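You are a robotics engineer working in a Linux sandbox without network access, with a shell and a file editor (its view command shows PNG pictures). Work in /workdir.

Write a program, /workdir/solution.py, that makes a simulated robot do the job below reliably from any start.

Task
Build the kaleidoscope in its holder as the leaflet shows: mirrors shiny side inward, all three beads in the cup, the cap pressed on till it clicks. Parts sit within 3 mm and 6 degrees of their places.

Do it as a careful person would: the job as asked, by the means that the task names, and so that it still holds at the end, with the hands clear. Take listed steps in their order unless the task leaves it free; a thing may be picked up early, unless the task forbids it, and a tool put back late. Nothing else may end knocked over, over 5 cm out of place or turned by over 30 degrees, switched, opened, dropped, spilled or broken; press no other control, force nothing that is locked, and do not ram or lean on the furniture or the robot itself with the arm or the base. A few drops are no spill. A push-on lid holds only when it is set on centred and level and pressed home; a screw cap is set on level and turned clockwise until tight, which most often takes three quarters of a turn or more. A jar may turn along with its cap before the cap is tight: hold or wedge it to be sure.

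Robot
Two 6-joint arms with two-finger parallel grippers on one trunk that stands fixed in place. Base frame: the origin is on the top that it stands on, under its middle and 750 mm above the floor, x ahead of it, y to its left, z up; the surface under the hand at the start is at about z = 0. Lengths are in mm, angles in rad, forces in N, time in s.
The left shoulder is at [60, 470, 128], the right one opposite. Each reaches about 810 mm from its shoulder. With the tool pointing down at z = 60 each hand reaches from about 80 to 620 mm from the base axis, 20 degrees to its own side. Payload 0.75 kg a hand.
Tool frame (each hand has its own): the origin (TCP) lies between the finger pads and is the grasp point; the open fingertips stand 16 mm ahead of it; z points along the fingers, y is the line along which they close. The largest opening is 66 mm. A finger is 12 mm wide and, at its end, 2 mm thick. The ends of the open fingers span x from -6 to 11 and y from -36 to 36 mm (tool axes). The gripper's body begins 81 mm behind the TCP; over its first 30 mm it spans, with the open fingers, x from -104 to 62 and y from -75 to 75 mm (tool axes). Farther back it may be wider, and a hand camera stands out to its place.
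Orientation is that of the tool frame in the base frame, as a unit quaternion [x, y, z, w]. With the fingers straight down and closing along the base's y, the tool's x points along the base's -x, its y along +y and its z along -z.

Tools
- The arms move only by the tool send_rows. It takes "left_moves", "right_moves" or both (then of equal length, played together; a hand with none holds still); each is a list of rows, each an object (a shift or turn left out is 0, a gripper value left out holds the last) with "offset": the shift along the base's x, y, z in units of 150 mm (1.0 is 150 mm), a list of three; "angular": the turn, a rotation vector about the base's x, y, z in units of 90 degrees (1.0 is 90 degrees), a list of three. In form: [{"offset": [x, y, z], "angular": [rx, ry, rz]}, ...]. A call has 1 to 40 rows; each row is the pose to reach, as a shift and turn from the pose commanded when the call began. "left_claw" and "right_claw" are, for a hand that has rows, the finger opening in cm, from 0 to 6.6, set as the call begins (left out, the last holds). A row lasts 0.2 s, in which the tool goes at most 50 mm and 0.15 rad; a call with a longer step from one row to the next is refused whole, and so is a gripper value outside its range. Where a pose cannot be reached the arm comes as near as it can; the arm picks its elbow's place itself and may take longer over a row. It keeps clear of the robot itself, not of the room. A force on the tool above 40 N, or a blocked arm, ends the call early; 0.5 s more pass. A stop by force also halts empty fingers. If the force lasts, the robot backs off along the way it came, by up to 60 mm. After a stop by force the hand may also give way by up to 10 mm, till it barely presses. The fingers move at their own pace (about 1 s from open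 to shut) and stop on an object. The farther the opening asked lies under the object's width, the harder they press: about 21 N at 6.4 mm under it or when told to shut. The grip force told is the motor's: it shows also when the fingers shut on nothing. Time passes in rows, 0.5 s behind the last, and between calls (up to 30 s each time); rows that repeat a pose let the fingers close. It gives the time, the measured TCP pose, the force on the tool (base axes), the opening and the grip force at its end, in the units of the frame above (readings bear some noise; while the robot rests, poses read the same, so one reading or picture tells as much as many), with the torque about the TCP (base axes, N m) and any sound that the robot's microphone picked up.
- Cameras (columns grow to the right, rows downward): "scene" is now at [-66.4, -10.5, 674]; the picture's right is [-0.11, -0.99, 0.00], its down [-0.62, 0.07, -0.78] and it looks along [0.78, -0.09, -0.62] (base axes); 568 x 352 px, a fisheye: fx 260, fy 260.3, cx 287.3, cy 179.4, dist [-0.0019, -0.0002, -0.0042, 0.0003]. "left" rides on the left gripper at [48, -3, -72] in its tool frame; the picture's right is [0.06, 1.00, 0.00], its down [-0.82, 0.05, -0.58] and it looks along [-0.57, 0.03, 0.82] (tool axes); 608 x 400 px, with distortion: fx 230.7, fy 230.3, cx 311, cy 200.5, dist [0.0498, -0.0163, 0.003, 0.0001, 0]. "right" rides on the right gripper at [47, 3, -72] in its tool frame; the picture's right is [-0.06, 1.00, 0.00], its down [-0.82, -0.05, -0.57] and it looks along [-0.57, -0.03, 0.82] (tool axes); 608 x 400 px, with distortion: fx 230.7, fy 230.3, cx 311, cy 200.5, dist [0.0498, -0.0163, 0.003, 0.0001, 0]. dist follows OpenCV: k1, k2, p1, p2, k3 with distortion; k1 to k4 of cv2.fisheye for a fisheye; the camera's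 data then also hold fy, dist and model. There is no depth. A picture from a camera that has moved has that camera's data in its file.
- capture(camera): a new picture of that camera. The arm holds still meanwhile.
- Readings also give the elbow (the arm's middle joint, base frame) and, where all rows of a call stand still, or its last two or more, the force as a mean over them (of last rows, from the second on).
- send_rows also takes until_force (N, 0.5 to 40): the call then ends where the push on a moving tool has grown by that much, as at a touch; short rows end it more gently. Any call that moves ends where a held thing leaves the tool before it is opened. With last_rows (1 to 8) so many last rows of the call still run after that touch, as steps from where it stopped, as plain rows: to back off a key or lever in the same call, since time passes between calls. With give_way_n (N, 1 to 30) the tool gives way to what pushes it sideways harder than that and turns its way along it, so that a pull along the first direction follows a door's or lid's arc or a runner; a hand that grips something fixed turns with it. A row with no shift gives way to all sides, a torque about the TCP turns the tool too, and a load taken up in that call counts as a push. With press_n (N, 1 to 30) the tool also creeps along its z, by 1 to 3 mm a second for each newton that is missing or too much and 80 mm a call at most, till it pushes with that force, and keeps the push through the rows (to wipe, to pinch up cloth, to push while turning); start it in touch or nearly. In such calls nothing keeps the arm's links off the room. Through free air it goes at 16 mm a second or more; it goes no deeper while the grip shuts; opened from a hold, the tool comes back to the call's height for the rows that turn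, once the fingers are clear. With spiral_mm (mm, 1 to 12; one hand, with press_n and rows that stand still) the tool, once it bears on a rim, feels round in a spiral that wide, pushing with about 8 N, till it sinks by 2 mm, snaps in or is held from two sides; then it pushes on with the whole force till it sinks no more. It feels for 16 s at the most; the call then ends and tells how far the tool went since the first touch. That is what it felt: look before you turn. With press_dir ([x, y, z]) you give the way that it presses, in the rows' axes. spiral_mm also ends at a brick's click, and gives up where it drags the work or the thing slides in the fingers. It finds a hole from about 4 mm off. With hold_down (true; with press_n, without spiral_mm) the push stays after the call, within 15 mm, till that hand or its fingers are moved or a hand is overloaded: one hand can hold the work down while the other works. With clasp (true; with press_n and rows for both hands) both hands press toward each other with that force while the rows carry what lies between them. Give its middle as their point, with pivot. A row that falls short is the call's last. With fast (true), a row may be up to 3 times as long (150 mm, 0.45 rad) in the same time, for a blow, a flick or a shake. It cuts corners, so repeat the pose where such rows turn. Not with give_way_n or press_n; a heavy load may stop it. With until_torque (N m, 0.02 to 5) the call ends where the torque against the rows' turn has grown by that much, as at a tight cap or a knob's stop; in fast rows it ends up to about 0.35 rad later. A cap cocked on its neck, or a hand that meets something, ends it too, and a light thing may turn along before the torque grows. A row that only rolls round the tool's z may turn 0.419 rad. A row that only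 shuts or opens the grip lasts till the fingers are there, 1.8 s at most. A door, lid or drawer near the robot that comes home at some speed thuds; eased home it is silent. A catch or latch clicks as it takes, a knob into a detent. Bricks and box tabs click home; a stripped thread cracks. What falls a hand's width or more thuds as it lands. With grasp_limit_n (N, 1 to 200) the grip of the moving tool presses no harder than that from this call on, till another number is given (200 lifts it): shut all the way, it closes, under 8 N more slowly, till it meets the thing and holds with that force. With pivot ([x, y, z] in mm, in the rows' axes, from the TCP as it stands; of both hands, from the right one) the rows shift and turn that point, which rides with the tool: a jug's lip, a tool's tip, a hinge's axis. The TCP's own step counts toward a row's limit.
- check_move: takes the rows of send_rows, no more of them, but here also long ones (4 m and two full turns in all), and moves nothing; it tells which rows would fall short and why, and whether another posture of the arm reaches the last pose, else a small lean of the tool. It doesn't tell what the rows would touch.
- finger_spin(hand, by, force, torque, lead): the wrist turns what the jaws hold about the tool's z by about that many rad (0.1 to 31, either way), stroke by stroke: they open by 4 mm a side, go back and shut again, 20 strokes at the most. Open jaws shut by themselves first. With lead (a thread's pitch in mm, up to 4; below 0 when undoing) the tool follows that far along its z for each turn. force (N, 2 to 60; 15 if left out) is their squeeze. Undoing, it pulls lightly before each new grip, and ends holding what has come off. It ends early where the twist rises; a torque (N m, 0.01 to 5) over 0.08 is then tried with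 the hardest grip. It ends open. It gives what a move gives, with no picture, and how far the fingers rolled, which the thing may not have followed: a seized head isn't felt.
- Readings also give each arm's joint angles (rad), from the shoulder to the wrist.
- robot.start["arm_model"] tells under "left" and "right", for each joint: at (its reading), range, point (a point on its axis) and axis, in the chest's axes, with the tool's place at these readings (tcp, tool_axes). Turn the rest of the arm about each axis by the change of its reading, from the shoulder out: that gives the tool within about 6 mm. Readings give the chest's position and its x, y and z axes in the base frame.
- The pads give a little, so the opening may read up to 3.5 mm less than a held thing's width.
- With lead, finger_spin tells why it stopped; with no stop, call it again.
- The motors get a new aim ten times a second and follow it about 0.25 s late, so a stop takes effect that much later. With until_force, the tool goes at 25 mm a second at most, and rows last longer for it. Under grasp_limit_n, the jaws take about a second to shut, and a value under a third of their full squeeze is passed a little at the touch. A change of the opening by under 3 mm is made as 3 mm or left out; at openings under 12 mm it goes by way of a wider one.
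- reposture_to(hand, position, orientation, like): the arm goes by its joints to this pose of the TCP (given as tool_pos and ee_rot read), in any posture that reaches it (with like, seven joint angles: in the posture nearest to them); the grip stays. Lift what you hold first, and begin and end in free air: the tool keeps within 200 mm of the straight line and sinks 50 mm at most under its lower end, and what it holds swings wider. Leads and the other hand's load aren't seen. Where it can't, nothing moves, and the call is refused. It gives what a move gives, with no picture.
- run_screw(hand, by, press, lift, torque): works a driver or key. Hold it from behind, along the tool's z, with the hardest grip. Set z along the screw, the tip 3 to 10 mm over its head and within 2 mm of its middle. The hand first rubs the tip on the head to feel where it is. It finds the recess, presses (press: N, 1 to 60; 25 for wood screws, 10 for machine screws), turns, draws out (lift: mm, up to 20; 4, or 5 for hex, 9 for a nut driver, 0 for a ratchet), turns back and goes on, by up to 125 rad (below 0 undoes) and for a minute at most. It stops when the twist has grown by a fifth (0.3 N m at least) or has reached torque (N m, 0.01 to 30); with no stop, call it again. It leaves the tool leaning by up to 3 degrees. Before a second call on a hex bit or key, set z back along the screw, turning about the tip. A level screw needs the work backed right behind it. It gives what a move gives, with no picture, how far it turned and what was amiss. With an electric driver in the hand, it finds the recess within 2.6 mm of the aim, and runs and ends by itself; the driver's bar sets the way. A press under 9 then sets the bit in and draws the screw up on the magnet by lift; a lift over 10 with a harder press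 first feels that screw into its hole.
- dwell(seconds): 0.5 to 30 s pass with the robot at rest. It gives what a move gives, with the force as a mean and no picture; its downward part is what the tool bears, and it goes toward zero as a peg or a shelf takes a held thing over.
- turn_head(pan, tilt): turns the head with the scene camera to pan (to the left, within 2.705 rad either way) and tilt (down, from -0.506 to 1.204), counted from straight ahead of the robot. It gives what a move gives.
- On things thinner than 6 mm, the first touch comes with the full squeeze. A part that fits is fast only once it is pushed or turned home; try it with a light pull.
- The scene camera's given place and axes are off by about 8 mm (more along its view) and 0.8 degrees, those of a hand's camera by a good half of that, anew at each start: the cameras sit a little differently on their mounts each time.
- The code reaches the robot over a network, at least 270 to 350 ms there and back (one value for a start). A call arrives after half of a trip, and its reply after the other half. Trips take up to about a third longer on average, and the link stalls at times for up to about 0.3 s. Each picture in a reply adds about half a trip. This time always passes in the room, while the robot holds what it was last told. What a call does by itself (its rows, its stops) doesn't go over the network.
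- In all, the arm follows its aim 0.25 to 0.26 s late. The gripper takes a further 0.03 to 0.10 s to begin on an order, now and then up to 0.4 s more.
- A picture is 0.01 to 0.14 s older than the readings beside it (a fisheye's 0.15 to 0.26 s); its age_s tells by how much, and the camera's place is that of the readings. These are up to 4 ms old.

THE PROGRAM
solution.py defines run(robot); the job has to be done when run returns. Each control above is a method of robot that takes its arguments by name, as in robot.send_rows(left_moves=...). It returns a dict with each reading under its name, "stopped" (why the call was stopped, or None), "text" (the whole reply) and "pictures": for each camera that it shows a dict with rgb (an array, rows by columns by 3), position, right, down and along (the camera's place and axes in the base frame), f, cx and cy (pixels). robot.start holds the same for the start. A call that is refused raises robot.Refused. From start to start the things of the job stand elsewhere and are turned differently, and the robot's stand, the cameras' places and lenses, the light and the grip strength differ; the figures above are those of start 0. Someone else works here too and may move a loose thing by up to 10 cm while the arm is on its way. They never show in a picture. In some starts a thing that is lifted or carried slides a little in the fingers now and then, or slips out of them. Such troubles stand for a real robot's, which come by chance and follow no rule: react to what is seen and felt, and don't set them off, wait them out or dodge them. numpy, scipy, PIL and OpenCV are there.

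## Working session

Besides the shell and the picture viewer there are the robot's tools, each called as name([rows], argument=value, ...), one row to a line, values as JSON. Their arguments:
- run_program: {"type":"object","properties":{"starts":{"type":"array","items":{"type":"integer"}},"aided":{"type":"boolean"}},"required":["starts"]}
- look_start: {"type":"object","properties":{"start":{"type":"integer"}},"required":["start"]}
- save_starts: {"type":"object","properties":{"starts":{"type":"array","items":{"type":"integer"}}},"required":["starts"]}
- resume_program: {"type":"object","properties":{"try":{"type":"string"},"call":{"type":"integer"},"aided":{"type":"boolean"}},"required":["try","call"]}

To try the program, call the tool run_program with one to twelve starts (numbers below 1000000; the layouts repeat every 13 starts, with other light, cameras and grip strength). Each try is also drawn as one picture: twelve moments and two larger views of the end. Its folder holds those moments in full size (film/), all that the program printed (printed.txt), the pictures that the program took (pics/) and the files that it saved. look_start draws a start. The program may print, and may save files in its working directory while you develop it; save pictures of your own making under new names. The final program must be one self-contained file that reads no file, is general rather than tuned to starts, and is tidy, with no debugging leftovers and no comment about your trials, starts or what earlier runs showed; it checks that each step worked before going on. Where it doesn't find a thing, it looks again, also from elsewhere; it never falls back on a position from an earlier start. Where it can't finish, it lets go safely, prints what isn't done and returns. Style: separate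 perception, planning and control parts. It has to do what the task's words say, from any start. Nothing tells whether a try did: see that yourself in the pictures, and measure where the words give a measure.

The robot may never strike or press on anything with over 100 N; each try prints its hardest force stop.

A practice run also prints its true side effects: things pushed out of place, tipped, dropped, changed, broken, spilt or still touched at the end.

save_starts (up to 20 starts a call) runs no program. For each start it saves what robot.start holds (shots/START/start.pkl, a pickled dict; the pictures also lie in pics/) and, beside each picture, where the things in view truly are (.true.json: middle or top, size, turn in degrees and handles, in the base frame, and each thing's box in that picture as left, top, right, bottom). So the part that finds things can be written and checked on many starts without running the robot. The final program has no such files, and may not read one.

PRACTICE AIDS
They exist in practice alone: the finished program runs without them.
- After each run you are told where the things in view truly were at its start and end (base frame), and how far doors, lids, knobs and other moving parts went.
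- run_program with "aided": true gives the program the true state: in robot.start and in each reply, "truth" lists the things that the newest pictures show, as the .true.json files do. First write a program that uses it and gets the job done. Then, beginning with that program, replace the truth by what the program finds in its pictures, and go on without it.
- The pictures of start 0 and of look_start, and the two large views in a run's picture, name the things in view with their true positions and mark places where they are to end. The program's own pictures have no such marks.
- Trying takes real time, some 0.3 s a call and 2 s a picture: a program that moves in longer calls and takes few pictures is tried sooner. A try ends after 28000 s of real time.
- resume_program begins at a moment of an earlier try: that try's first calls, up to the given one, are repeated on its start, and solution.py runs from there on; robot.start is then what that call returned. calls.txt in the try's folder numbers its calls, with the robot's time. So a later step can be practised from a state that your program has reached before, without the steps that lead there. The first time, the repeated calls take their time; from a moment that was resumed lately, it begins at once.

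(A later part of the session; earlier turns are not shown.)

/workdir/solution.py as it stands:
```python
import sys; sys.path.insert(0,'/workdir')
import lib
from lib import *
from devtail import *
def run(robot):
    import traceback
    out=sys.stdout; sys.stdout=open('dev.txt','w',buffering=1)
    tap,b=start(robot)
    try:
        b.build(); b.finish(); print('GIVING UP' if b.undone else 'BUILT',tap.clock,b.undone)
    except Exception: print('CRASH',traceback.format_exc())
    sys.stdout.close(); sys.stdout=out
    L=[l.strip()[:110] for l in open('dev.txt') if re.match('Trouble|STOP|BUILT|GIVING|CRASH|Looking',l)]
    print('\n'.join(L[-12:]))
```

```bash
cd /workdir && cat src/i_lookout.py && cat dev4.py && cat build.py
```

```text
# ======================================================================================
# Looking around
# ======================================================================================


class Lookout:
    """Takes the cameras to where they are needed and keeps the scene up to date."""

    # For the left arm: a place on the board, distance, heading, dip and rolls of the hand.
    HIGH_VIEWS = (((60, 260), 330, -20, 70, (0,)), ((60, 110), 330, -50, 60, (0,)),
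                  ((70, 90), 330, -40, 88, (160, -160)))
    LOW_VIEWS = (((-50, 170), 280, 180, 80, (160, -160)), ((-90, 300), 270, 0, 88, (0, 90, -90)),
                 ((60, 230), 240, -30, 45, (0,)))
    SEARCH_SPOTS = tuple(itertools.product((-90, 40, 170), (-340, -200, -70, 70, 200, 340)))
    HEAD_POSES = ((0.0, 0.9), (0.0, 0.7), (0.3, 0.9), (-0.3, 0.9))

    def __init__(self, robot, arms):
        self.robot, self.arms, self.scene = robot, arms, arms.scene
        self.last_seen, self.mirages = {}, []

    def survey(self):
        """Finds the board, calibrates both arms against it and finds all parts."""
        for arm in self.arms:
            arm.travel(np.array([arm.joints, self.arms.parked(arm)]))
            arm.fix_aim()
        views = [self.look_at_table()]
        for i, stand in enumerate(STANDS):
            self.scene.parts[MIRRORS[i]] = shift([*stand, BOARD_TOP + MIRROR_SIZE[2] / 2])
        for arm in self.arms:
            views += self.calibrate(arm)
        for name, stand in zip(MIRRORS, STANDS):
            self.note(name, find_standing_mirror(views[1:], stand), SURE[name] - 0.1)
        for name in RADIUS:
            self.note(name, find_round_part(views, name), SURE[name] - 0.1)
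        self.follow_tube(views[1:])
        self.last_seen = {name: origin(pose) for name, pose in self.scene.parts.items()}

    def look_at_table(self):
        for pan, tilt in self.HEAD_POSES:
            self.robot.turn_head(pan=pan, tilt=tilt)
            try:
                board, view = find_board(self.robot.capture(camera='scene')['pictures']['scene'])
                self.scene.leaflet = find_leaflet(view)
            except Trouble as trouble:
                print(f'Looking again: {trouble}.')
                continue
            for model in self.arms.models:
                model.base = inverse(board) @ model.shoulder
            return view
        raise Trouble('the board with its leaflet was not found')

    def calibrate(self, arm):
        way, shots = SIDES[arm.side], [arm.shoot()]
        for places in (self.HIGH_VIEWS, self.LOW_VIEWS):
            for (x, y), distance, heading, dip, rolls in places:
                self.arms.go_to_see(arm, np.array([x, way * y, BOARD_TOP]), [distance],
                                    toward(way * heading, dip), rolls=rolls)
                shots.append(arm.shoot())
            views = arm.calibration.survey(shots)
        self.arms.park(arm)
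        return views

    def note(self, name, fit, enough):
        """Enters a loose part where it fits well enough, or else strikes it off."""
        HOOK.check('note', name, fit)  #D
        if fit.share >= enough:
            self.scene.parts[name] = fit.pose
        else:
            self.scene.parts.pop(name, None)
        return name in self.scene.parts

    def locate(self, name):
        """Looks from above for a part whose place is not known, first where it was last seen."""
        last_seen = self.last_seen.get(name, 0 * X)[:2]
        spots = sorted(self.SEARCH_SPOTS, key=lambda spot: np.hypot(*(spot - last_seen)))
        for centre in [last_seen, *spots]:
            if name in self.scene.parts:
                return
            HOOK.note('search ' + name)  #D
            arm = self.arms.by_side['left' if centre[1] > 0 else 'right']
            self.arms.park(self.arms.other(arm))
            arm.set_opening(FULL_OPENING)
            self.arms.go_to_see(arm, np.append(centre, BOARD_TOP), [230, 280, 330], at_dip(85))
            if name in MIRRORS:
                fit = find_standing_mirror([arm.look()], STANDS[MIRRORS.index(name)])
            else:
                fit = find_round_part([arm.look()], name, near(centre, 190, self.mirages))
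            self.note(name, fit, SURE[name])
        if name not in self.scene.parts:
            self.mirages.clear()
            raise Trouble(f'the {name} is nowhere to be seen')

    def confirm(self, view, name):
        """Makes sure from close by that a part is still there, and sharpens its pose."""
        pose = self.scene.parts[name]
        if name in MIRRORS:
            spread = doubt(1.0, 0.5, 0.5, 0.5)
        else:
            spread = doubt(3.0, 0.4 if name in BEADS else 1.0, 0.3 + tilt_of(pose) / 8)
        fit = fit_pose([view], outline_of(name), pose, spread, 12)
        HOOK.check('confirm', name, fit)  #D
        if fit.share >= 0.45:
            self.scene.parts[name], self.last_seen[name] = fit.pose, origin(fit.pose)
        elif name not in MIRRORS:
            if not self.note(name, find_round_part([view], name, near(origin(pose), 130)), SURE[name]):
                self.mirages.append(origin(pose))
            raise Trouble(f'the {name} is no longer where it was')

    def watch_neighbours(self, view, name):
        """Makes sure that no other part has been put down close to one that is to be taken."""
        for other, pose in list(self.scene.parts.items()):
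            apart = np.linalg.norm(origin(pose) - origin(self.scene.parts[name]))
            if other == name or other in MIRRORS or apart > 260:
                continue
            if fit_pose([view], outline_of(other), pose, doubt(2, 1, 1), 4).share > 0.3:
                continue
            fit = find_round_part([view], other, near(origin(pose), 130, [origin(pose)]))
            if fit.share > SURE[other] + 0.1:
                self.note(other, fit, 0)
                raise Trouble(f'the {other} has been moved')

    def follow_load(self, arm, view, spread):
        """Measures how a held part sits in the fingers; says whether it was seen."""
        name, held = arm.load
        enough = 0.0 if name in BEADS else 0.5 if name == 'cup' else 0.6
        fit = track([view], outline_of(name), arm.tool @ held, spread, enough)
        HOOK.check('held', name, fit, arm.tool @ held)  #D
        if fit.share > 0.35:
            arm.load = Load(name, inverse(arm.tool) @ fit.pose)
        return fit.share > 0.35

    def follow_tube(self, views, load=None):
        """Measures how the tube stands in its holder."""
        parts = [(name, self.scene.tube @ pose) for name, pose in self.scene.built.items() if name in SEAT]
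        for view, (name, pose) in itertools.product(views, parts + ([load] if load else [])):
            hide_part(view, name, pose)
        views = [view for view in views
                 if view.match(tube_edges(view.eye()), 1).expected > 15]
        if views:
            fit = track(views, tube_edges, self.scene.tube, doubt(0.7, 0.3, 0.8), 0.55)
            HOOK.check('tube', 'tube', fit, self.scene.tube)  #D
            if fit.share > 0.45:
                self.scene.tube = fit.pose

    def views_of_top(self, dip):
        """Views of what has been built: from the nearer hand, then from the other one."""
        for arm in sorted(self.arms, key=lambda arm: np.hypot(*origin(arm.tool)[:2])):
            HOOK.note('inspect')  #D
            self.arms.withdraw(arm)
            self.arms.park(self.arms.other(arm))
            self.arms.go_to_see(arm, self.scene.top() * Z, [125, 150, 180], at_dip(dip))
            yield arm.look()

    def find_on_tube(self, view, name, seat):
        """Fits a part near its seat, and the tube with it."""
        scene = self.scene
        if name in MIRRORS:
            self.follow_tube([view])
            spread = np.array([0.5, 0.3, 1.5, 0.001, 0.001, 0.04])
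            fit = track([view], seated_mirror_outline, scene.tube @ seat, spread)
        else:
            fit = track([view], outline_of(name), scene.tube @ seat, doubt(1.5, 1.5, 2), 0.55)
            scene.built[name] = inverse(scene.tube) @ fit.pose
            self.follow_tube([view])
        HOOK.check('seat', name, fit, scene.tube @ seat)  #D
        scene.built[name] = inverse(scene.tube) @ fit.pose
        return fit
def run(robot):
    import traceback
    out=sys.stdout; sys.stdout=open('dev.txt','w',buffering=1)
    tap,b=start(robot)
    try:
        b.build(); b.finish(); print('GIVING UP' if b.undone else 'BUILT',tap.clock,b.undone)
    except Exception: print('CRASH',traceback.format_exc())
    sys.stdout.close(); sys.stdout=out
    L=[l.strip()[:110] for l in open('dev.txt') if re.match('Trouble|STOP|BUILT|GIVING|CRASH|Looking',l)]
    print('\n'.join(L[-12:]))
"""python3 build.py [final | devfile]  -> lib.py (dev lines kept) and solution.py"""
import glob,sys,re
def source(dev):
    out=[]
    for f in sorted(glob.glob('/workdir/src/?_*.py')):
        L=open(f).read().rstrip('\n').split('\n')
        if not dev: L=[l for l in L if not l.rstrip().endswith('#D')]
        out.append('\n'.join(L))
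    return '\n\n\n'.join(out)+'\n'
open('/workdir/lib.py','w').write(source(True))
if len(sys.argv)>1:
    if sys.argv[1]=='final': open('/workdir/solution.py','w').write(source(False))
    else: open('/workdir/solution.py','w').write("import sys; sys.path.insert(0,'/workdir')\nimport lib\nfrom lib import *\nfrom devtail import *\n"+open(sys.argv[1]).read())
```

```bash
cd /workdir && cat src/a_head.py src/h_control.py devtail.py
```

```text
"""Builds the kaleidoscope: three mirrors, the collar, the cup, three beads and the cap.

All planning is done in the board's frame: the origin lies on the table under the tube's
axis, x points away from the robot, z up. Lengths are in mm, poses are 4 x 4 matrices.
Both arms are calibrated against the board from their own pictures while they work.
"""
import itertools
import re
from collections import Counter, namedtuple

import cv2
import numpy as np
from scipy.spatial.transform import Rotation

# ======================================================================================
# The kit
# ======================================================================================

BOARD_X, BOARD_Y, BOARD_TOP = (-110.0, 230.0), (-400.0, 400.0), 9.0
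LABEL_X, LABEL_Y = (199.7, 223.3), (-76.0, 76.0)
RINGS, RING_RADIUS, RING_TOP = ((60.0, 170.3), (60.0, 220.3), (60.0, 270.3)), 7.3, 12.0
HOLDER_RADIUS, HOLDER_TOP = 40.0, 43.0
TUBE_RADIUS, TUBE_BORE, TUBE_TOP = 25.0, 22.0, 141.0
STANDS = ((-11.0, -170.0), (-11.0, -230.0), (-11.0, -290.0))
MIRRORS = ('first mirror', 'second mirror', 'third mirror')
MIRROR_SIZE = np.array([2.0, 30.0, 116.0])
SLOT_FACINGS, SLOT_APOTHEM, SEATED_TOP = (-60.0, 60.0, 180.0), 11.7, 131.0
LEAFLET_WIDTH, LEAFLET_DEPTH, LEAFLET_HEIGHT, LEAFLET_LEAN = 420.0, 193.0, 265.0, 25.0
BEADS = ('red bead', 'yellow bead', 'green bead')
BEAD_RADIUS = 8.0
RADIUS = {'collar': 29.5, 'cup': 25.0, 'cap': 29.0, **dict.fromkeys(BEADS, BEAD_RADIUS)}
FOOT_RADIUS = {**RADIUS, 'cup': 21.5, **dict.fromkeys(BEADS, 0.0)}
CUP_FOOT, CUP_BORE, CAP_WINDOW = 6.5, 22.0, 25.0
HEIGHT = {'collar': 22.0, 'cup': 35.0, 'cap': 41.0, **dict.fromkeys(BEADS, 2 * BEAD_RADIUS)}

DEBUG = 1  #D
class HOOK: note = staticmethod(lambda *a: None); check = staticmethod(lambda *a: None); nudge = staticmethod(lambda name, way: way)  #D
SIDES = {'left': 1, 'right': -1}
FULL_OPENING = 66.0


class Trouble(Exception):
    """A step did not work out."""


def kind_of(name):
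    return 'mirror' if name in MIRRORS else name


def height_of(name):
    return MIRROR_SIZE[2] if kind_of(name) == 'mirror' else HEIGHT[name]
# ======================================================================================
# Control
# ======================================================================================


class Stopped(Trouble):
    """The robot ended a move early."""


class Arm:
    """Moves one soft arm, leading its joints' sag and friction and correcting by its readings."""

    SAG = np.array([0.0, 2.85, 3.6, 15.0, 9.0, 0.0]) / 1000
    FRICTION = np.array([4.8, 12.7, 8.0, 2.0, 2.1, 4.2]) / 1000
    STIFFNESS = np.array([43.0, 265.0, 227.0, 10.0, 37.0, 10.4])

    def __init__(self, robot, side):
        self.robot, self.side = robot, side
        self.model = ArmModel(robot.start, side)
        self.calibration = Calibration(self.model)
        self.load, self.sounds = None, set()
        self.take(robot.start)
        self.forget_aim()

    def take(self, reply):
        self.joints = self.model.read(reply)
        self.opening = reply[f'{self.side}_grip_width']
        self.force = np.array(reply[f'{self.side}_ft_force'])
        self.sounds.update(re.findall('snap|click|thud', ' '.join(re.findall('heard:.*', reply['text']))))

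    def unsagged(self, joints):
        """The aims that would hold a posture if there were no friction."""
        return joints - self.SAG * gravity_torques(joints)

    def forget_aim(self):
        """Guesses what the motors are told from where the arm is."""
        self.aim, self.aim_known, self.bias = self.unsagged(self.joints), False, np.zeros(6)

    @property
    def tool(self):
        return self.model.tool(self.joints)

    def fix_aim(self):
        """Commands the guessed aim outright, so that it is known again. Needs free air."""
        pose = self.model.shoulder @ forward(self.aim)
        try:
            self.take(self.robot.reposture_to(
                hand=self.side, position=origin(pose).tolist(), like=self.model.as_read(self.aim),
                orientation=Rotation.from_matrix(pose[:3, :3]).as_quat().tolist()))
        except self.robot.Refused:
            return
        self.aim_known = True

    def send(self, aims, **options):
        """Plays a list of joint aims as rows."""
        while len(aims):
            first, poses = forward(self.aim), forward(aims[:40])
            shifts = origin(poses) - origin(first)
            turns = to_twist(poses @ inverse(first))[:, 3:]
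            count = 1 + np.argmax(np.append(np.linalg.norm(turns[1:], axis=1) > 2.7, True))
            rows = [{'offset': (offset / 150).tolist(), 'angular': (turn / (np.pi / 2)).tolist()}
                    for offset, turn in zip(shifts[:count], turns)]
            try:
                reply = self.robot.send_rows(**{f'{self.side}_moves': rows}, **options)
            except self.robot.Refused as refusal:
                raise Stopped(f'a move of the {self.side} arm was refused: {refusal}') from refusal
            self.take(reply)
            if reply['stopped'] or 'out of reach' in reply['text']:
                self.forget_aim()
                print('STOP', reply['text'])  #D
                raise Stopped(f'the {self.side} arm stopped: {reply["stopped"] or "out of reach"}')
            self.aim, aims = aims[count - 1], aims[count:]

    def travel(self, corners, pace=1.0):
        """Goes through a route's corners at speed, without feedback."""
        fine = np.vstack([corners[:1]] + [np.linspace(a, b, 41)[1:]
                                          for a, b in zip(corners, corners[1:])])
        tools = forward(fine)
        steps = to_twist(inverse(tools[:-1]) @ tools[1:])
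        effort = np.max([np.linalg.norm(steps[:, :3], axis=1) / 36,
                         np.linalg.norm(steps[:, 3:], axis=1) / 0.11,
                         np.abs(np.diff(fine, axis=0)).max(1) / 0.16], 0) / pace
        covered = np.append(0, np.cumsum(effort))
        count = int(covered[-1]) + 5
        speeds = np.minimum(1, 0.25 * np.minimum(np.arange(1, count + 1), np.arange(count, 0, -1)))
        marks = np.cumsum(speeds) / speeds.sum() * covered[-1]
        path = np.column_stack([np.interp(marks, covered, column) for column in fine.T])
        lead = self.aim - self.unsagged(corners[0])
        plays = [np.clip(lead / self.FRICTION, -1, 1)]
        for move in np.diff(np.vstack([corners[:1], path]), axis=0):
            plays.append(np.clip(plays[-1] + np.clip(move / 0.003, -0.8, 0.8), -1, 1))
        fading = np.outer(ramp(np.arange(count), 4, -1), lead - self.FRICTION * plays[0])
        self.bias = np.zeros(6)
        self.send(self.unsagged(path) + self.FRICTION * plays[1:] + fading)

    def miss(self, pose, point):
        """How far a point on the tool and the tool's turn are from a pose, in world axes."""
        tool = self.tool
        return np.append((place(pose, point[None]) - place(tool, point[None]))[0],
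                         to_twist(pose @ inverse(tool))[3:])

    def step_to(self, pose):
        """One short move; what it leaves undone biases the next."""
        goal = self.model.solve(pose)
        if np.isnan(goal).any():
            raise Trouble(f'the {self.side} arm cannot reach a pose on its way')
        move = goal - self.joints
        count = int(max(np.linalg.norm(origin(pose - self.tool)) / 6, np.abs(move).max() / 0.06)) + 1
        path = self.joints + np.outer(np.append(np.arange(1, count + 1) / count, 1), move)
        self.send(self.unsagged(path) + self.FRICTION * np.tanh(move / 0.001) + self.bias)
        self.bias = 0.85 * self.bias + 0.4 * (goal - self.joints)

    def settle(self, pose, point, tolerance, tries, height=1.5):
        """Corrects until a point on the tool is within a tolerance sideways and in height."""
        for attempt in range(tries):
            miss = self.miss(pose, point)
            if (np.hypot(*miss[:2]) < tolerance and abs(miss[2]) < height
                    and np.linalg.norm(miss[3:]) < 0.012 + 0.004 * tolerance):
                break
            self.step_to(pose)
        if DEBUG: print('    settle', attempt, np.round(self.miss(pose, point) * [1, 1, 1, 57, 57, 57], 1))  #D

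    def glide(self, end, stride=15.0, start=None):
        """Moves along a straight line in corrected strides until the end or a mild resistance.

        Returns how far short of the end the tool has stayed.
        """
        start = self.tool if start is None else start
        way = origin(end - start)
        length, turn = np.linalg.norm(way), np.append(0 * X, to_twist(inverse(start) @ end)[3:])
        left, stalls = origin(end - self.tool) @ unit(way), 0
        for _ in range(int(2 * length / stride) + 6):
            if left < 1.5 or stalls == 3:
                break
            asked = left if left < 1.3 * stride else stride
            share = 1 - (left - asked) / length
            self.step_to(shift(share * way) @ start @ from_twist(share * turn))
            before, left = left, origin(end - self.tool) @ unit(way)
            stalls = stalls + 1 if before - left < asked / 3 else 0
            if DEBUG > 1: print('    glide', np.round(left, 1), stalls, self.force)  #D
        return left

    def set_opening(self, opening, force=200.0):
        """Opens or shuts the fingers and waits for them."""
        options = {f'{self.side}_claw': float(np.clip(opening, 0, FULL_OPENING) / 10)}
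        self.send(self.aim[None], grasp_limit_n=force, **options)
        for _ in range(3):
            before = self.opening
            self.send(np.tile(self.aim, (2, 1)))
            if abs(self.opening - before) < 0.3:
                break

    def bear_down(self, point, most):
        """Pushes down with a point on the tool, harder and harder; says whether there was a click."""
        rest, height = self.aim, place(self.tool, point[None])[0, 2]
        per_newton = -jacobian(self.joints, point)[2] / 1000 / self.STIFFNESS
        self.sounds.clear()
        for force in np.arange(4, most + 1, 3):
            self.send(rest + np.outer([force - 1.5, force, force], per_newton))
            sunk = height - place(self.tool, point[None])[0, 2]
            if DEBUG: print('    press', force, round(sunk, 1), self.force, self.sounds)  #D
            if self.sounds & {'snap', 'click'} or sunk > 12:
                break
        self.send(np.linspace(self.aim, rest, 4))
        return bool(self.sounds & {'snap', 'click'})

    def shoot(self):
        return Shot(self.robot.capture(camera=self.side)['pictures'][self.side], self.opening)

    def look(self):
        """A picture of the hand's camera as a view; it also improves the calibration."""
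        return self.calibration.look(self.shoot())


class Arms:
    """Moves both arms along free routes."""

    PARKED = np.array([0.25, -0.15, -0.05, 0.0, 1.6, 0.0])

    def __init__(self, robot, scene):
        self.scene = scene
        self.by_side = {side: Arm(robot, side) for side in SIDES}
        self.models = [arm.model for arm in self]

    def __iter__(self):
        return iter(self.by_side.values())

    def other(self, arm):
        return next(other for other in self if other is not arm)

    def holder(self, name):
        return next((arm for arm in self if arm.load and arm.load.name == name), None)

    def parked(self, arm):
        return self.PARKED * [-SIDES[arm.side], 1, 1, 1, 1, 1]

    def space(self, arm):
        other = self.other(arm)
        return Space(arm.model, self.scene.obstacles(), arm.opening, arm.load,
                     arm_balls(other.model, other.joints, other.opening, other.load))

    def go(self, arm, joints):
        route = None if np.isnan(joints).any() else self.space(arm).route(arm.joints, joints)
        if route is None:
            raise Trouble(f'the {arm.side} arm has no free route')
        arm.travel(route)

    def park(self, arm):
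        if np.abs(arm.joints - self.parked(arm)).max() > 0.1:
            self.go(arm, self.parked(arm))

    def go_alone(self, arm, pose):
        """Takes a tool to a pose, with the other arm out of the way."""
        self.park(self.other(arm))
        self.go(arm, arm.model.solve(pose))

    def go_to_see(self, arm, target, distances, liking, **options):
        self.go(arm, plan_view(self.space(arm), target, distances, liking, **options))

    def withdraw(self, arm):
        """Draws a hand straight back or up until it is in free air."""
        for _ in range(5):
            space = self.space(arm)
            if space.clearance(arm.joints[None], TRAVEL_GAP)[0] > 0.4:
                break
            tool = arm.tool
            poses = np.array([raised(tool, 30), backed_off(raised(tool, 15), 20), backed_off(tool, 30)])
            scores = space.clearance(arm.model.solve(poses), TRAVEL_GAP) + [bool(arm.load), 0, 0]
            arm.glide(poses[scores.argmax()])
        if not arm.aim_known:
            arm.fix_aim()
import pickle, time, sys, numpy as np
sys.path.insert(0,'/workdir')
import lib
np.set_printoptions(precision=1,suppress=True,linewidth=190)
class Tap:
    def __init__(s,robot):
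        s._r=robot; s.start=robot.start; s.Refused=robot.Refused; s.n=0; s.truth=robot.start.get('truth'); s.f=open('log.pkl','wb'); s.tag=None; s.extra=lambda:None; s.clock=0; s.O=None
        pickle.dump(('start',0,{},robot.start,None,None),s.f)
    def __getattr__(s,name):
        if name.startswith('_'): raise AttributeError(name)
        f=getattr(s._r,name)
        def call(**kw):
            s.n+=1
            r=f(**kw)
            s.clock=r.get('clock',s.clock)
            if r.get('truth') and name=='capture':
                s.truth=r['truth']
                if s.O is None:
                    b=[t for t in s.truth if 'board' in t['name']]
                    if b: s.O=np.array(b[0]['centre'])*[1,1,0]-[60,0,0]
            pickle.dump((name,s.n,kw,r,s.tag,s.extra() if name=='capture' else None),s.f); s.f.flush()
            return r
        return call
    def __getstate__(s): return {'n':s.n}
    def __setstate__(s,d): s.__dict__.update(d)
def hook(tap,b):
    """notes, checks against the truth (never fed back), state dumps"""
    def note(t):
        tap.tag=t; print('[%d %.0fs] %s'%(tap.n,tap.clock,t))
    def check(what,name,fit,before=None):
        txt='   %s %s #%d share %.2f'%(what,name,tap.n,fit.share)
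        if fit.pose is not None:
            p=lib.origin(fit.pose)+(fit.pose[:3,2]*75 if name=='tube' else 0); txt+=' at %s tilt %.1f'%(p,lib.tilt_of(fit.pose))
            if before is not None: txt+=' moved %s'%(lib.to_twist(lib.inverse(before)@fit.pose)*[1,1,1,57,57,57])
            w=name.split()[-1]; T=[t for t in (tap.truth or []) if w in t['name'].split()]
            if T and tap.O is not None:
                t=min(T,key=lambda t:np.linalg.norm(np.array(t['centre'])-tap.O-p)); txt+=' ERR %s t%d'%(p-(np.array(t['centre'])-tap.O),t['tilt'])
        print(txt)
    lib.HOOK.note=note; lib.HOOK.check=check
    tap.extra=lambda:dict(models=pickle.dumps(b.arms.models),load={a.side:a.load and tuple(a.load) for a in b.arms},O=tap.O,opening={a.side:a.opening for a in b.arms},joints={a.side:a.joints for a in b.arms},scene=pickle.dumps(b.scene))
def start(robot):
    tap=Tap(robot); b=lib.Builder(tap); hook(tap,b); return tap,b
```

```bash
cd /workdir && cat src/e_things.py src/g_plans.py
```

```text
# ======================================================================================
# Perception: the board, the leaflet and the parts
# ======================================================================================


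def sweep(view, edges, poses, gap):
    """Rates many poses of a model by the colours at a gap to either side of its edges."""
    ratings = []
    for edge in edges:
        inner, outer = (view.colour_at(place(poses, edge.points + way * gap * edge.outward))
                        for way in (-1, 1))
        ratings.append(edge.test(inner, outer))
    return np.hstack(ratings).mean(1)


def cooler_inside(inner, outer):
    return ramp(warmth(outer) - warmth(inner), 0.02, 0.25)


def find_board(picture):
    """The board's pose in the robot's frame and the scene picture as a view in the board's."""
    view = View(picture, camera_pose(picture))
    outline = rectangle_edges(BOARD_X, BOARD_Y, BOARD_TOP, cooler_inside, 70)
    axis = straight_edge(60 * Z, 130 * Z, X, lambda inner, _: ramp(blueness(inner), 0.3, 0.6), 20)
    board = shift([450, 0, 0])
    for span, step, yaws in ((240, 10, range(-12, 13, 4)), (12, 2, (-4, 0, 4))):
        x, y, yaw = grid(*[np.arange(-span, span + 1, step)] * 2, yaws)
        poses = board @ shift(np.column_stack([x, y, 0 * x])) @ yawed(yaw)
        ratings = sweep(view, outline, poses, step + 3) + sweep(view, [axis], poses, 0) / 2
        board = poses[(ratings - 1.5 * np.abs(poses[:, 0, 1])).argmax()]
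    if DEBUG > 1: print('board', ratings.max())  #D
    if ratings.max() < 0.7:
        raise Trouble('the board is not in sight')
    view.pose = inverse(board) @ view.pose
    view.balance()
    doubt = np.array([8, 8, 10, 0.015, 0.015, 0.015, 0.003, 0.5, 0.5])
    locate_camera(view, untouched_board_edges, np.diag(doubt ** 2), 8)
    return board, view


def find_leaflet(view):
    """The middle of the leaflet's lower edge, from the white plate on which it stands."""
    plate = rectangle_edges((-LEAFLET_DEPTH, 0), (-LEAFLET_WIDTH / 2, LEAFLET_WIDTH / 2), 1, cooler_inside, 25)
    outline = [plate[0], *(part_of(edge, edge.points[:, 0] < -25) for edge in plate[2:])]
    leaflet = shift([BOARD_X[0] - 70, 0, 0])
    for spans, step in (((80, 260, 12), 8), ((10, 10, 3), 2)):
        x, y, yaw = grid(*[np.arange(-span, span + 0.1, stride)
                           for span, stride in zip(spans, (step, step, step / 4))])
        poses = leaflet @ shift(np.column_stack([x, y, 0 * x])) @ yawed(yaw)
        ratings = sweep(view, outline, poses, step + 3)
        leaflet = poses[ratings.argmax()]
    if DEBUG > 1: print('leaflet', ratings.max())  #D
    if ratings.max() < 0.25:
        raise Trouble('the leaflet is not in sight')
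    return leaflet


def paleness(colour):
    return colour[..., 2] - 0.5 * np.maximum(blueness(colour), 0)


# What sets a part off from its surroundings: a colour feature, its least value and its step.
TINTS = {'collar': (redness, 0.6, 0.4), 'cap': (yellowness, 0.4, 0.3), 'cup': (paleness, -0.5, 0.09),
         'red bead': (redness, 0.5, 0.35), 'yellow bead': (yellowness, 0.35, 0.25),
         'green bead': (greenness, 0.25, 0.2), 'mirror': (greenness, 0.1, 0.18)}
# The share of a part's outline that must fit for it to count as found.
SURE = {'collar': 0.5, 'cap': 0.5, 'cup': 0.62, **dict.fromkeys(BEADS, 0.75), **dict.fromkeys(MIRRORS, 0.45)}
Fit = namedtuple('Fit', 'pose share')


def tint_test(name):
    feature, least, step = TINTS[kind_of(name)]
    return lambda inner, outer: (ramp(feature(inner) - feature(outer), step / 4, step)
                                 * ramp(feature(inner), least - step / 2, least + step / 2))


def bead_outline(eye, test):
    way, distance = unit(eye), max(np.linalg.norm(eye), 2 * BEAD_RADIUS)
    frame = np.eye(4)
    frame[:3, :3] = Rotation.align_vectors(way, Z)[0].as_matrix()
    near = BEAD_RADIUS ** 2 / distance
    return [carried(frame, circle_edge(np.sqrt(BEAD_RADIUS ** 2 - near ** 2), near, test, 24))]


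def any_contrast(inner, outer):
    return ramp(np.abs(inner - outer).max(-1), 0.08, 0.25) * 0.6


def mirror_outline(eye, test):
    """The borders of the faces in sight. The one toward x is shiny, the others are green."""
    half, axes = MIRROR_SIZE / 2, np.eye(3)

    def shows(axis, way):
        return way * eye[axis] > half[axis]

    edges = []
    for (face, beside), way, side in itertools.product(itertools.permutations(range(3), 2),
                                                       (1, -1), (1, -1)):
        middle = (way * axes[face] + side * axes[beside]) * half
        along = axes[3 - face - beside] * half
        if not shows(face, way) or along[0]:
            continue
        edge = straight_edge(middle - along, middle + along, side * axes[beside], test, 3)
        if (face, way) == (0, 1):
            if not shows(beside, side) or unit(eye)[0] > 0.85:
                edges.append(edge._replace(test=any_contrast))
        elif not shows(beside, side) or (beside, side) == (0, 1):
            if unit(eye)[0] <= 0.85:
                edges.append(edge._replace(thin=True))
    return edges


def green_in_the_dark(inner, outer):
    return ramp(inner[..., 1] - outer[..., 1], 0.1, 0.4) * ramp(greenness(inner), 0.03, 0.15)


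def seated_mirror_outline(eye):
    """All that shows of a mirror inside the tube: its top."""
    half = MIRROR_SIZE / 2
    sides = rectangle_edges(half[0] * np.array([-1, 1]), (2 - half[1], half[1] - 2), half[2],
                            green_in_the_dark, 2)
    return [edge._replace(thin=True) for edge in sides[:2]]


def outline_of(name):
    """A function from the eye's place, in a part's frame, to the part's edges."""
    test, half = tint_test(name), height_of(name) / 2

    def outline(eye):
        if name in BEADS:
            return bead_outline(eye, test)
        if kind_of(name) == 'mirror':
            return mirror_outline(eye, test)
        if name == 'cup':
            rims = [circle_edge(RADIUS[name], half, test), circle_edge(CUP_BORE, half, test, inward=True)]
            return [*(rim._replace(thin=True) for rim in rims),
                    *side_outlines(eye, RADIUS[name], CUP_FOOT - half, half, test),
                    rim_outline(eye, FOOT_RADIUS[name], -half, -1, test)]
        edges = cylinder_outline(eye, RADIUS[name], -half, half, test)
        if name == 'cap' and eye[2] > half:
            edges[0] = edges[0]._replace(thin=True)
            edges.append(circle_edge(CAP_WINDOW, half, test, inward=True)._replace(thin=True))
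        return edges

    return outline


def doubt(sideways, upward, tilt, turn=0.0):
    """Spread of a pose, from millimetres and degrees."""
    return np.array([sideways, sideways, upward, *np.radians([tilt, tilt, turn])]) + 1e-4


def fit_pose(views, outline, pose, spread, reach=6):
    """Moves a model until its outline fits the views, and tells which share of it does.

    A seventh unknown is the number of pixels by which blur has swollen the outline.
    """
    prior, change = np.diag(np.append(spread, 0.4) ** -2.0), np.zeros(7)
    for pixels in narrowing(reach):
        moved = pose @ from_twist(change[:6])
        matches = [view.match([carried(moved, edge) for edge in outline(view.eye(moved))], pixels)
                   for view in views]
        slopes = np.vstack([view.sensitivity(match, moved) for view, match in zip(views, matches)])
        slopes = np.column_stack([slopes, np.ones(len(slopes))])
        misses = np.concatenate([match.misses for match in matches]) - change[6]
        redundancy = max(1, len(misses) / 20 / len(views))
        step = robust_step(slopes, misses, redundancy * prior, change, max(0.5, pixels / 7))[0]
        change = change + step
    fitting = np.split(np.abs(misses - slopes @ step) < 1, np.cumsum([len(match.misses) for match in matches]))
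    shares = sorted(fits.sum() / max(match.expected, 20) for fits, match in zip(fitting, matches))
    if DEBUG > 2: print('   swell %.2f' % change[6], np.round(shares, 2))  #D
    return Fit(pose @ from_twist(change[:6]), np.mean(shares[len(shares) // 3:]))


def track(views, outline, pose, spread, enough=0.65):
    """Fits a model from its believed pose and, if that will not do, from poses around it."""
    best = fit_pose(views, outline, pose, spread, 8)
    for offset in np.random.default_rng(0).normal(0, 2.5 * spread, (12, 6)):
        if best.share >= enough:
            break
        fit = fit_pose(views, outline, pose @ from_twist(offset), 2 * spread, 12)
        if fit.share > best.share + 0.12:
            best = fit_pose(views, outline, fit.pose, spread, 3)
    return best


def hide_part(view, name, pose):
    """Marks what a part covers, so that it is not taken for what lies behind it."""
    points = np.vstack([edge.points + 2 * edge.outward for edge in outline_of(name)(view.eye(pose))])
    view.hide(cv2.convexHull(view.project(place(pose, points)).astype(np.float32))[:, 0])


def resting_poses(name, spot):
    """How a round part may stand near a spot: on the board, across its edge or beside it."""
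    limits = np.array([BOARD_X, BOARD_Y])
    beyond = np.abs(spot - limits.mean(1)) - np.ptp(limits, axis=1) / 2
    axis, foot, half = beyond.argmax(), FOOT_RADIUS[name], HEIGHT[name] / 2
    poses = []
    if beyond[axis] < 5:
        poses.append(shift([*spot, BOARD_TOP + half]))
    if beyond[axis] > foot - 5:
        poses.append(shift([*spot, half]))
    if 0 < beyond[axis] < foot + 10 and foot:
        tilt = np.arctan(BOARD_TOP / (foot + max(beyond[axis] - half / 3, 0)))
        outward = np.eye(3)[axis] * np.sign(spot[axis])
        poses.append(from_twist([*spot, foot * np.sin(tilt) + half * np.cos(tilt), *np.cross(Z, outward) * tilt]))
    return poses


def likely_spots(views, name, count=8):
    """Places where the top of a round part seems to show in the views, best first."""
    cell, (feature, least, step) = 2.0, TINTS[name]
    x, y = np.meshgrid(np.arange(BOARD_X[0] - 130, BOARD_X[1] + 40, cell),
                       np.arange(BOARD_Y[0] - 80, BOARD_Y[1] + 80, cell))
    beyond = np.max([BOARD_X[0] - x, x - BOARD_X[1], np.abs(y) - BOARD_Y[1]], 0)
    top = BEAD_RADIUS if name in BEADS else HEIGHT[name]
    points = np.stack([x, y, top + BOARD_TOP * ramp(beyond, FOOT_RADIUS[name] + 1, 0)], -1)
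    radii = np.hypot(*np.mgrid[-20:21, -20:21]) * cell - RADIUS[name]
    on, off = (radii < -0.5) & (radii > (-9 if name in BEADS else -3.5)), np.abs(radii - 6) < 3
    kernel = on / on.sum() - 0.6 * off / off.sum()
    votes, voters = np.zeros(x.shape), np.ones(x.shape)
    for view in views:
        values, seen = feature(view.colour_at(points)), view.sees(points)
        contrast = ramp(values - cv2.GaussianBlur(values, None, 8 / cell), 0, 0.7 * step)
        evidence = contrast * (values > least - step / 2) * seen
        votes += np.maximum(cv2.filter2D(evidence, -1, kernel), 0) ** 2
        voters += seen
    votes = votes / voters * (np.hypot(x, y) > HOLDER_RADIUS + RADIUS[name] - 4)
    for stand in STANDS:
        votes[(np.abs(x - stand[0]) < 12) & (np.abs(y - stand[1]) < 23)] = 0
    peaks = np.flatnonzero((votes == cv2.dilate(votes, np.ones((9, 9)))) & (votes > 0.005))
    return points.reshape(-1, 3)[peaks[np.argsort(-votes.flat[peaks])[:count]], :2]


def near(centre, reach, shunned=()):
    """A test for spots that lie within reach of a centre, but not at one of the shunned places."""
    return lambda spot: (np.hypot(*(spot - centre[:2])) < reach
                         and all(np.hypot(*(spot - other[:2])) > 8 for other in shunned))


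def find_round_part(views, name, plausible=lambda spot: True):
    """The best fit of a round part that stands at a plausible spot in the views."""
    fits = [Fit(None, 0.0)]
    for spot in filter(plausible, likely_spots(views, name)):
        for pose in resting_poses(name, spot):
            seeing = [view for view in views if view.sees(origin(pose)[None], 10)[0]]
            if seeing:
                fits.append(fit_pose(seeing, outline_of(name), pose, doubt(5, 1, 0.5 + tilt_of(pose) / 5), 4))
                if DEBUG > 1: print('    ', name, origin(fits[-1].pose), len(seeing), '%.2f' % fits[-1].share)  #D
    return max(fits, key=lambda fit: fit.share)


def find_standing_mirror(views, stand):
    """The best fit of a mirror in a stand, whichever way it faces."""
    upright = shift([*stand, BOARD_TOP + MIRROR_SIZE[2] / 2])
    seeing = [view for view in views if view.sees(origin(upright)[None])[0]] or views
    return max((fit_pose(seeing, outline_of('mirror'), upright @ yawed(yaw), doubt(1, 0.3, 0.7, 1), 4)
                for yaw in (0, 180)), key=lambda fit: fit.share)


def find_bead_in_cup(view, name, cup):
    x, y = grid(*[np.arange(-16, 17, 2.0)] * 2)
    poses = cup @ shift(np.column_stack([x, y, 0 * x]))
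    ratings = sweep(view, outline_of(name)(view.eye(cup)), poses, 2.5)
    fit = fit_pose([view], outline_of(name), poses[ratings.argmax()], doubt(2, 2, 0), 4)
    HOOK.check('seat', name, fit)  #D
    return fit
# ======================================================================================
# Planning: grasps, placements and viewpoints
# ======================================================================================

Pick = namedtuple('Pick', 'score side tool opening')

FINGER_CORNER = np.array([8.4, 0.0, 16.0])
PAD = np.array([3.4, 0.0, 9.0])
APPROACH, LIFT, HOVER_GAP = 75.0, 40.0, 14.0
# Where the fingers' lowest corner takes a part: so far past its axis and above its underside.
GRIP = {'collar': (3.0, 5.0), 'cup': (3.0, 15.0), 'cap': (4.5, 19.0), 'mirror': (4.0, 101.0),
        **dict.fromkeys(BEADS, (0.5, 1.8))}
# Heights of a part's middle: where the hand lets it go, and where it belongs.
RELEASE = {'collar': 87.0, 'cup': 152.0, 'cap': 153.5, **dict.fromkeys(BEADS, 172.0)}
SEAT = {'collar': 85.5, 'cup': 152.0, 'cap': 152.5}


def seat_of(name, facing=None):
    """A part's place on the tube; a mirror's shiny side looks toward a heading."""
    if kind_of(name) == 'mirror':
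        return yawed(facing) @ shift([-SLOT_APOTHEM, 0, SEATED_TOP - MIRROR_SIZE[2] / 2])
    return shift(SEAT.get(name, SEAT['cup']) * Z)


def grips(opening, name):
    """Whether shut fingers are as far apart as this part would hold them."""
    widths = MIRROR_SIZE[:2] if name in MIRRORS else [2 * RADIUS[name]]
    return any(max(width - 5, 0.5) < opening < width + 1.5 for width in widths)


def foot_of(load):
    """The middle of a held part's underside, in the tool's frame."""
    return place(load.pose, -height_of(load.name) / 2 * Z[None])[0]


def raised(pose, height):
    return shift(height * Z) @ pose


def backed_off(tool, distance):
    return tool @ shift(-distance * Z)


class Scene:
    """Where things are believed to be: loose parts on the board, built ones on the tube."""

    def __init__(self):
        self.parts, self.built, self.leaflet, self.tube = {}, {}, None, np.eye(4)

    def top(self):
        """Height of what has been built so far."""
        return max([TUBE_TOP] + [pose[2, 3] + height_of(name) / 2 for name, pose in self.built.items()])

    def obstacles(self, without=(), tube=True):
        things = [upright_cylinder(0, 0, HOLDER_RADIUS, HOLDER_TOP)]
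        if tube:
            things.append(upright_cylinder(0, 0, TUBE_RADIUS, TUBE_TOP)._replace(
                pose=self.tube @ shift(TUBE_TOP / 2 * Z)))
            things += [part_shape(name, self.tube @ pose) for name, pose in self.built.items()
                       if name in SEAT and name not in without]
        things += [upright_cylinder(x, y, RING_RADIUS, RING_TOP) for x, y in RINGS]
        things += [Obstacle(shift([x, y, 15]), np.array([10.0, 21.0, 8.0]), False) for x, y in STANDS]
        things += [part_shape(name, pose) for name, pose in self.parts.items() if name not in without]
        if self.leaflet is not None:
            slope = self.leaflet @ about(1, -np.radians(LEAFLET_LEAN))
            length = LEAFLET_HEIGHT / np.cos(np.radians(LEAFLET_LEAN))
            things.append(Obstacle(slope @ shift([-4, 0, length / 2]),
                                   np.array([8, LEAFLET_WIDTH / 2 + 4, length / 2]), False))
            things.append(Obstacle(self.leaflet @ shift([-135, 0, 80]), np.array([60, 155, 80]), False))
        return things


def rate(space, *tool_sets):
    """Scores for candidates, each of which has to take all its poses; -inf if one is not free."""
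    postures = [space.model.solve(tools) for tools in tool_sets]
    reached = ~np.isnan(np.sum(postures, (0, 2)))
    postures = [np.where(reached[:, None], joints, np.nan) for joints in postures]
    clearance = np.min([space.clearance(joints) for joints in postures], 0)
    room = np.nan_to_num(np.min([space.model.room(joints) for joints in postures], 0))
    score = 1.5 * np.minimum(clearance, 1) + 0.3 * np.minimum(clearance, 2.5) + 4 * np.minimum(room, 0.28)
    return np.where(clearance > 0.15, score, -np.inf)


def grip_poses(name, headings, leans):
    """Tool poses in a part's frame for taking it from these sides."""
    past, above = GRIP[kind_of(name)]
    corner = yawed(headings) @ shift([past, 0, above - height_of(name) / 2])
    return corner @ pointing(0, leans) @ shift(-FINGER_CORNER)


def ways_in(scene, name, facing=None):
    """Candidate ways for a part onto the tube, as its poses above, halfway and on its seat.

    A round part may come with any turn. A mirror may start tipped in its own plane, about its
    lower end, which shortens the reach. Each way comes with a cost.
    """
    half = height_of(name) / 2
    if facing is None:
        spot = 8 * yawed(120 * BEADS.index(name))[:2, 0] if name in BEADS else (0.0, 0.0)
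        seats = shift([*spot, RELEASE[name]]) @ yawed(np.arange(-180, 180, 5))
        rise = max(scene.top() + HOVER_GAP + half - RELEASE[name], HOVER_GAP)
        return np.array([raised(seats, rise), raised(seats, rise / 2), seats]), 0.0
    tips = np.array([0, 2, -2, 4, -4, 6, -6, 9, -9])
    seats = np.tile(seat_of(name, facing), (len(tips), 1, 1))
    rise = TUBE_TOP + HOVER_GAP + 2 * half - SEATED_TOP
    above = raised(seats, rise) @ shift(-half * Z) @ about(0, np.radians(tips)) @ shift(half * Z)
    return np.array([above, raised(seats, rise - 60), seats]), np.abs(tips) / 12


def tools_for(name, poses, held):
    """Tool poses that bring a held part to poses; a mirror only as deep as the fingers can go."""
    tools = poses @ inverse(held)
    if kind_of(name) == 'mirror':
        corner = place(tools, FINGER_CORNER[None])[..., 0, 2]
        tools = shift(np.multiply.outer(np.maximum(TUBE_TOP + 4.5 - corner, 0), Z)) @ tools
    return tools


def plan_placement(model, scene, name, held, facing=None):
    """Score and poses, in the tube's frame, of the best way in for a part that is held thus."""
    ways, costs = ways_in(scene, name, facing)
    width = 2 * RADIUS[name] if facing is None else 30.0
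    space = Space(model, scene.obstacles(tube=False), min(width + 10, FULL_OPENING))
    scores = rate(space, *tools_for(name, scene.tube @ ways, held)) - costs
    return scores.max(), ways[:, scores.argmax()]


def ready_pose(name, tool, share=1.0):
    """Where the hand waits before it takes a part, or a share of the way back there."""
    if kind_of(name) == 'mirror':
        return raised(tool, share * LIFT)
    return backed_off(tool, share * APPROACH)


def lift_for(scene, name, pose):
    """How far a part has to be lifted to come free."""
    if np.hypot(*origin(pose)[:2]) > TUBE_RADIUS:
        return LIFT
    return scene.top() + HOVER_GAP + height_of(name) / 2 - pose[2, 3]


def rate_picks(model, scene, name, tools, opening, without):
    space = Space(model, scene.obstacles(without), opening)
    return rate(space, tools, ready_pose(name, tools, 0.5), ready_pose(name, tools), raised(tools, LIFT))


def best_of(picks, deed):
    best = max(picks, key=lambda pick: pick.score)
    if best.score == -np.inf:
        raise Trouble(f'there is no free way to {deed}')
    return best


def plan_round_pick(models, scene, name, shunned=()):
    """The best way to take a round part such that the same hand can also put it on."""
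    steps = np.arange(20, 53, 4)
    headings, leans = grid(np.arange(-176, 181, 8), steps)
    tools = scene.parts[name] @ grip_poses(name, headings, leans)
    opening = 36.0 if name in BEADS else FULL_OPENING
    picks = []
    for model in models:
        placing = [plan_placement(model, scene, name, inverse(grip))[0]
                   for grip in grip_poses(name, 0 * steps, steps)]
        scores = rate_picks(model, scene, name, tools, opening, [name])
        scores += np.tile(placing, len(tools) // len(steps))
        radial = unit((origin(scene.parts[name]) - origin(model.base))[:2])
        off_radial = np.degrees(np.arccos(unit(tools[:, :2, 2]) @ radial))
        scores -= np.abs(leans - 30) / 40 + off_radial / 150
        for earlier in shunned:
            scores -= 0.5 * (earlier.side == model.side) * (tools[:, :3, 2] @ earlier.tool[:3, 2] > 0.99)
        picks.append(Pick(scores.max(), model.side, tools[scores.argmax()], opening))
    return best_of(picks, f'take the {name}')


def plan_mirror_pick(models, scene, name, facing, gone=(), placings=None):
    """The best way to take a mirror, by its faces or its edges, for one slot."""
    leans = np.arange(20, 63, 2.5)
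    picks, placings = [], {} if placings is None else placings
    for model, heading in itertools.product(models, (0, 90, 180, -90)):
        grips = grip_poses(name, np.full(len(leans), heading), leans)
        by_faces = heading % 180 != 0
        tools, opening = scene.parts[name] @ grips, 30.0 if by_faces else 48.0
        scores = rate_picks(model, scene, name, tools, opening, [name, *gone])
        for i in np.flatnonzero(scores > -np.inf):
            key = model.side, heading, i, facing
            if key not in placings:
                placings[key] = plan_placement(model, scene, name, inverse(grips[i]), facing)[0]
            scores[i] += placings[key]
        scores += 0.3 * by_faces - np.abs(leans - 35) / 80
        picks.append(Pick(scores.max(), model.side, tools[scores.argmax()], opening))
    return max(picks, key=lambda pick: pick.score)


def plan_mirrors(models, scene, names, facings):
    """Which mirror to take next, and for which slot, so that the others can follow."""
    picks, placings = {}, {}

    def score(*step):
        if step not in picks:
            picks[step] = plan_mirror_pick(models, scene, *step, placings)
        return max(picks[step].score, -20)

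    def worth(sequence):
        scores = [score(name, facing, frozenset(earlier for earlier, _ in sequence[:i]))
                  for i, (name, facing) in enumerate(sequence)]
        return sum(scores) + min(scores) + 1e-3 * scores[0]

    sequences = [list(zip(order, slots)) for order in itertools.permutations(names)
                 for slots in itertools.permutations(facings)]
    if DEBUG > 1: print(max(sequences, key=worth))  #D
    return max(sequences, key=worth)[0]


def plan_view(space, target, distances, liking, rolls=(0, 45, -45, 90, -90, 135, -135, 165, -165)):
    """The posture that best shows a target to a hand's camera, above the gap between the fingers.

    liking rates the directions (n x 3) from the camera to the target.
    """
    headings, leans, rolls, distances = grid(np.arange(-150, 151, 12), np.arange(0, 81, 10),
                                             rolls, distances)
    turns, mount = pointing(headings, leans, rolls), space.model.mount()
    ways = (turns @ mount)[:, :3, :3] @ unit(np.array([0, -0.25, 1]))
    tools = shift(target - distances[:, None] * ways - turns[:, :3, :3] @ origin(mount)) @ turns
    joints = space.model.solve(tools)
    scores = liking(ways) - np.abs(rolls) / 900 - (distances - distances.min()) / 400
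    scores = np.where(np.isnan(joints).any(1), -np.inf, scores)
    scores += 2 * np.minimum(np.nan_to_num(space.model.room(joints)), 0.15)
    for batch in np.array_split(np.argsort(-scores), len(scores) // 60):
        free = batch[space.clearance(joints[batch], TRAVEL_GAP) > 1.3]
        if len(free):
            return joints[free[0]]
    raise Trouble(f'the {space.model.side} camera cannot get a view of a place')


def toward(heading, dip):
    """A liking for views toward a heading and so many degrees below the level."""
    way = pointing(heading, 90 - dip)[:3, 2]
    return lambda ways: -2 * np.arccos(np.clip(ways @ way, -1, 1))


def onto_face(facing):
    """A liking for views square onto a mirror, better from its green side than from its shiny one."""
    normal = yawed(facing)[:3, 0]
    return lambda ways: (1.5 * np.minimum(np.abs(ways @ normal), 0.8) + 0.4 * (ways @ normal > 0.35)
                         - 2 * np.abs(ways[:, 2] + 0.45))


def at_dip(dip):
    """A liking for views from any side, so many degrees below the level."""
    return lambda ways: -3 * np.abs(np.arcsin(ways[:, 2]) + np.radians(dip))


def plan_press(models, scene, top):
    """Side and pose for shut fingers whose corner rests on a point over the tube."""
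    headings, leans = grid(np.arange(-120, 121, 4), np.arange(0, 50, 2))
    tools = shift(top) @ pointing(headings, leans) @ shift(-FINGER_CORNER)
    picks = []
    for model in models:
        space = Space(model, scene.obstacles(tube=False), 0.0)
        scores = rate(space, raised(tools, 25), tools, raised(tools, -10)) - leans / 40
        picks.append(Pick(scores.max(), model.side, tools[scores.argmax()], 0.0))
    return best_of(picks, 'press on the tube')
```

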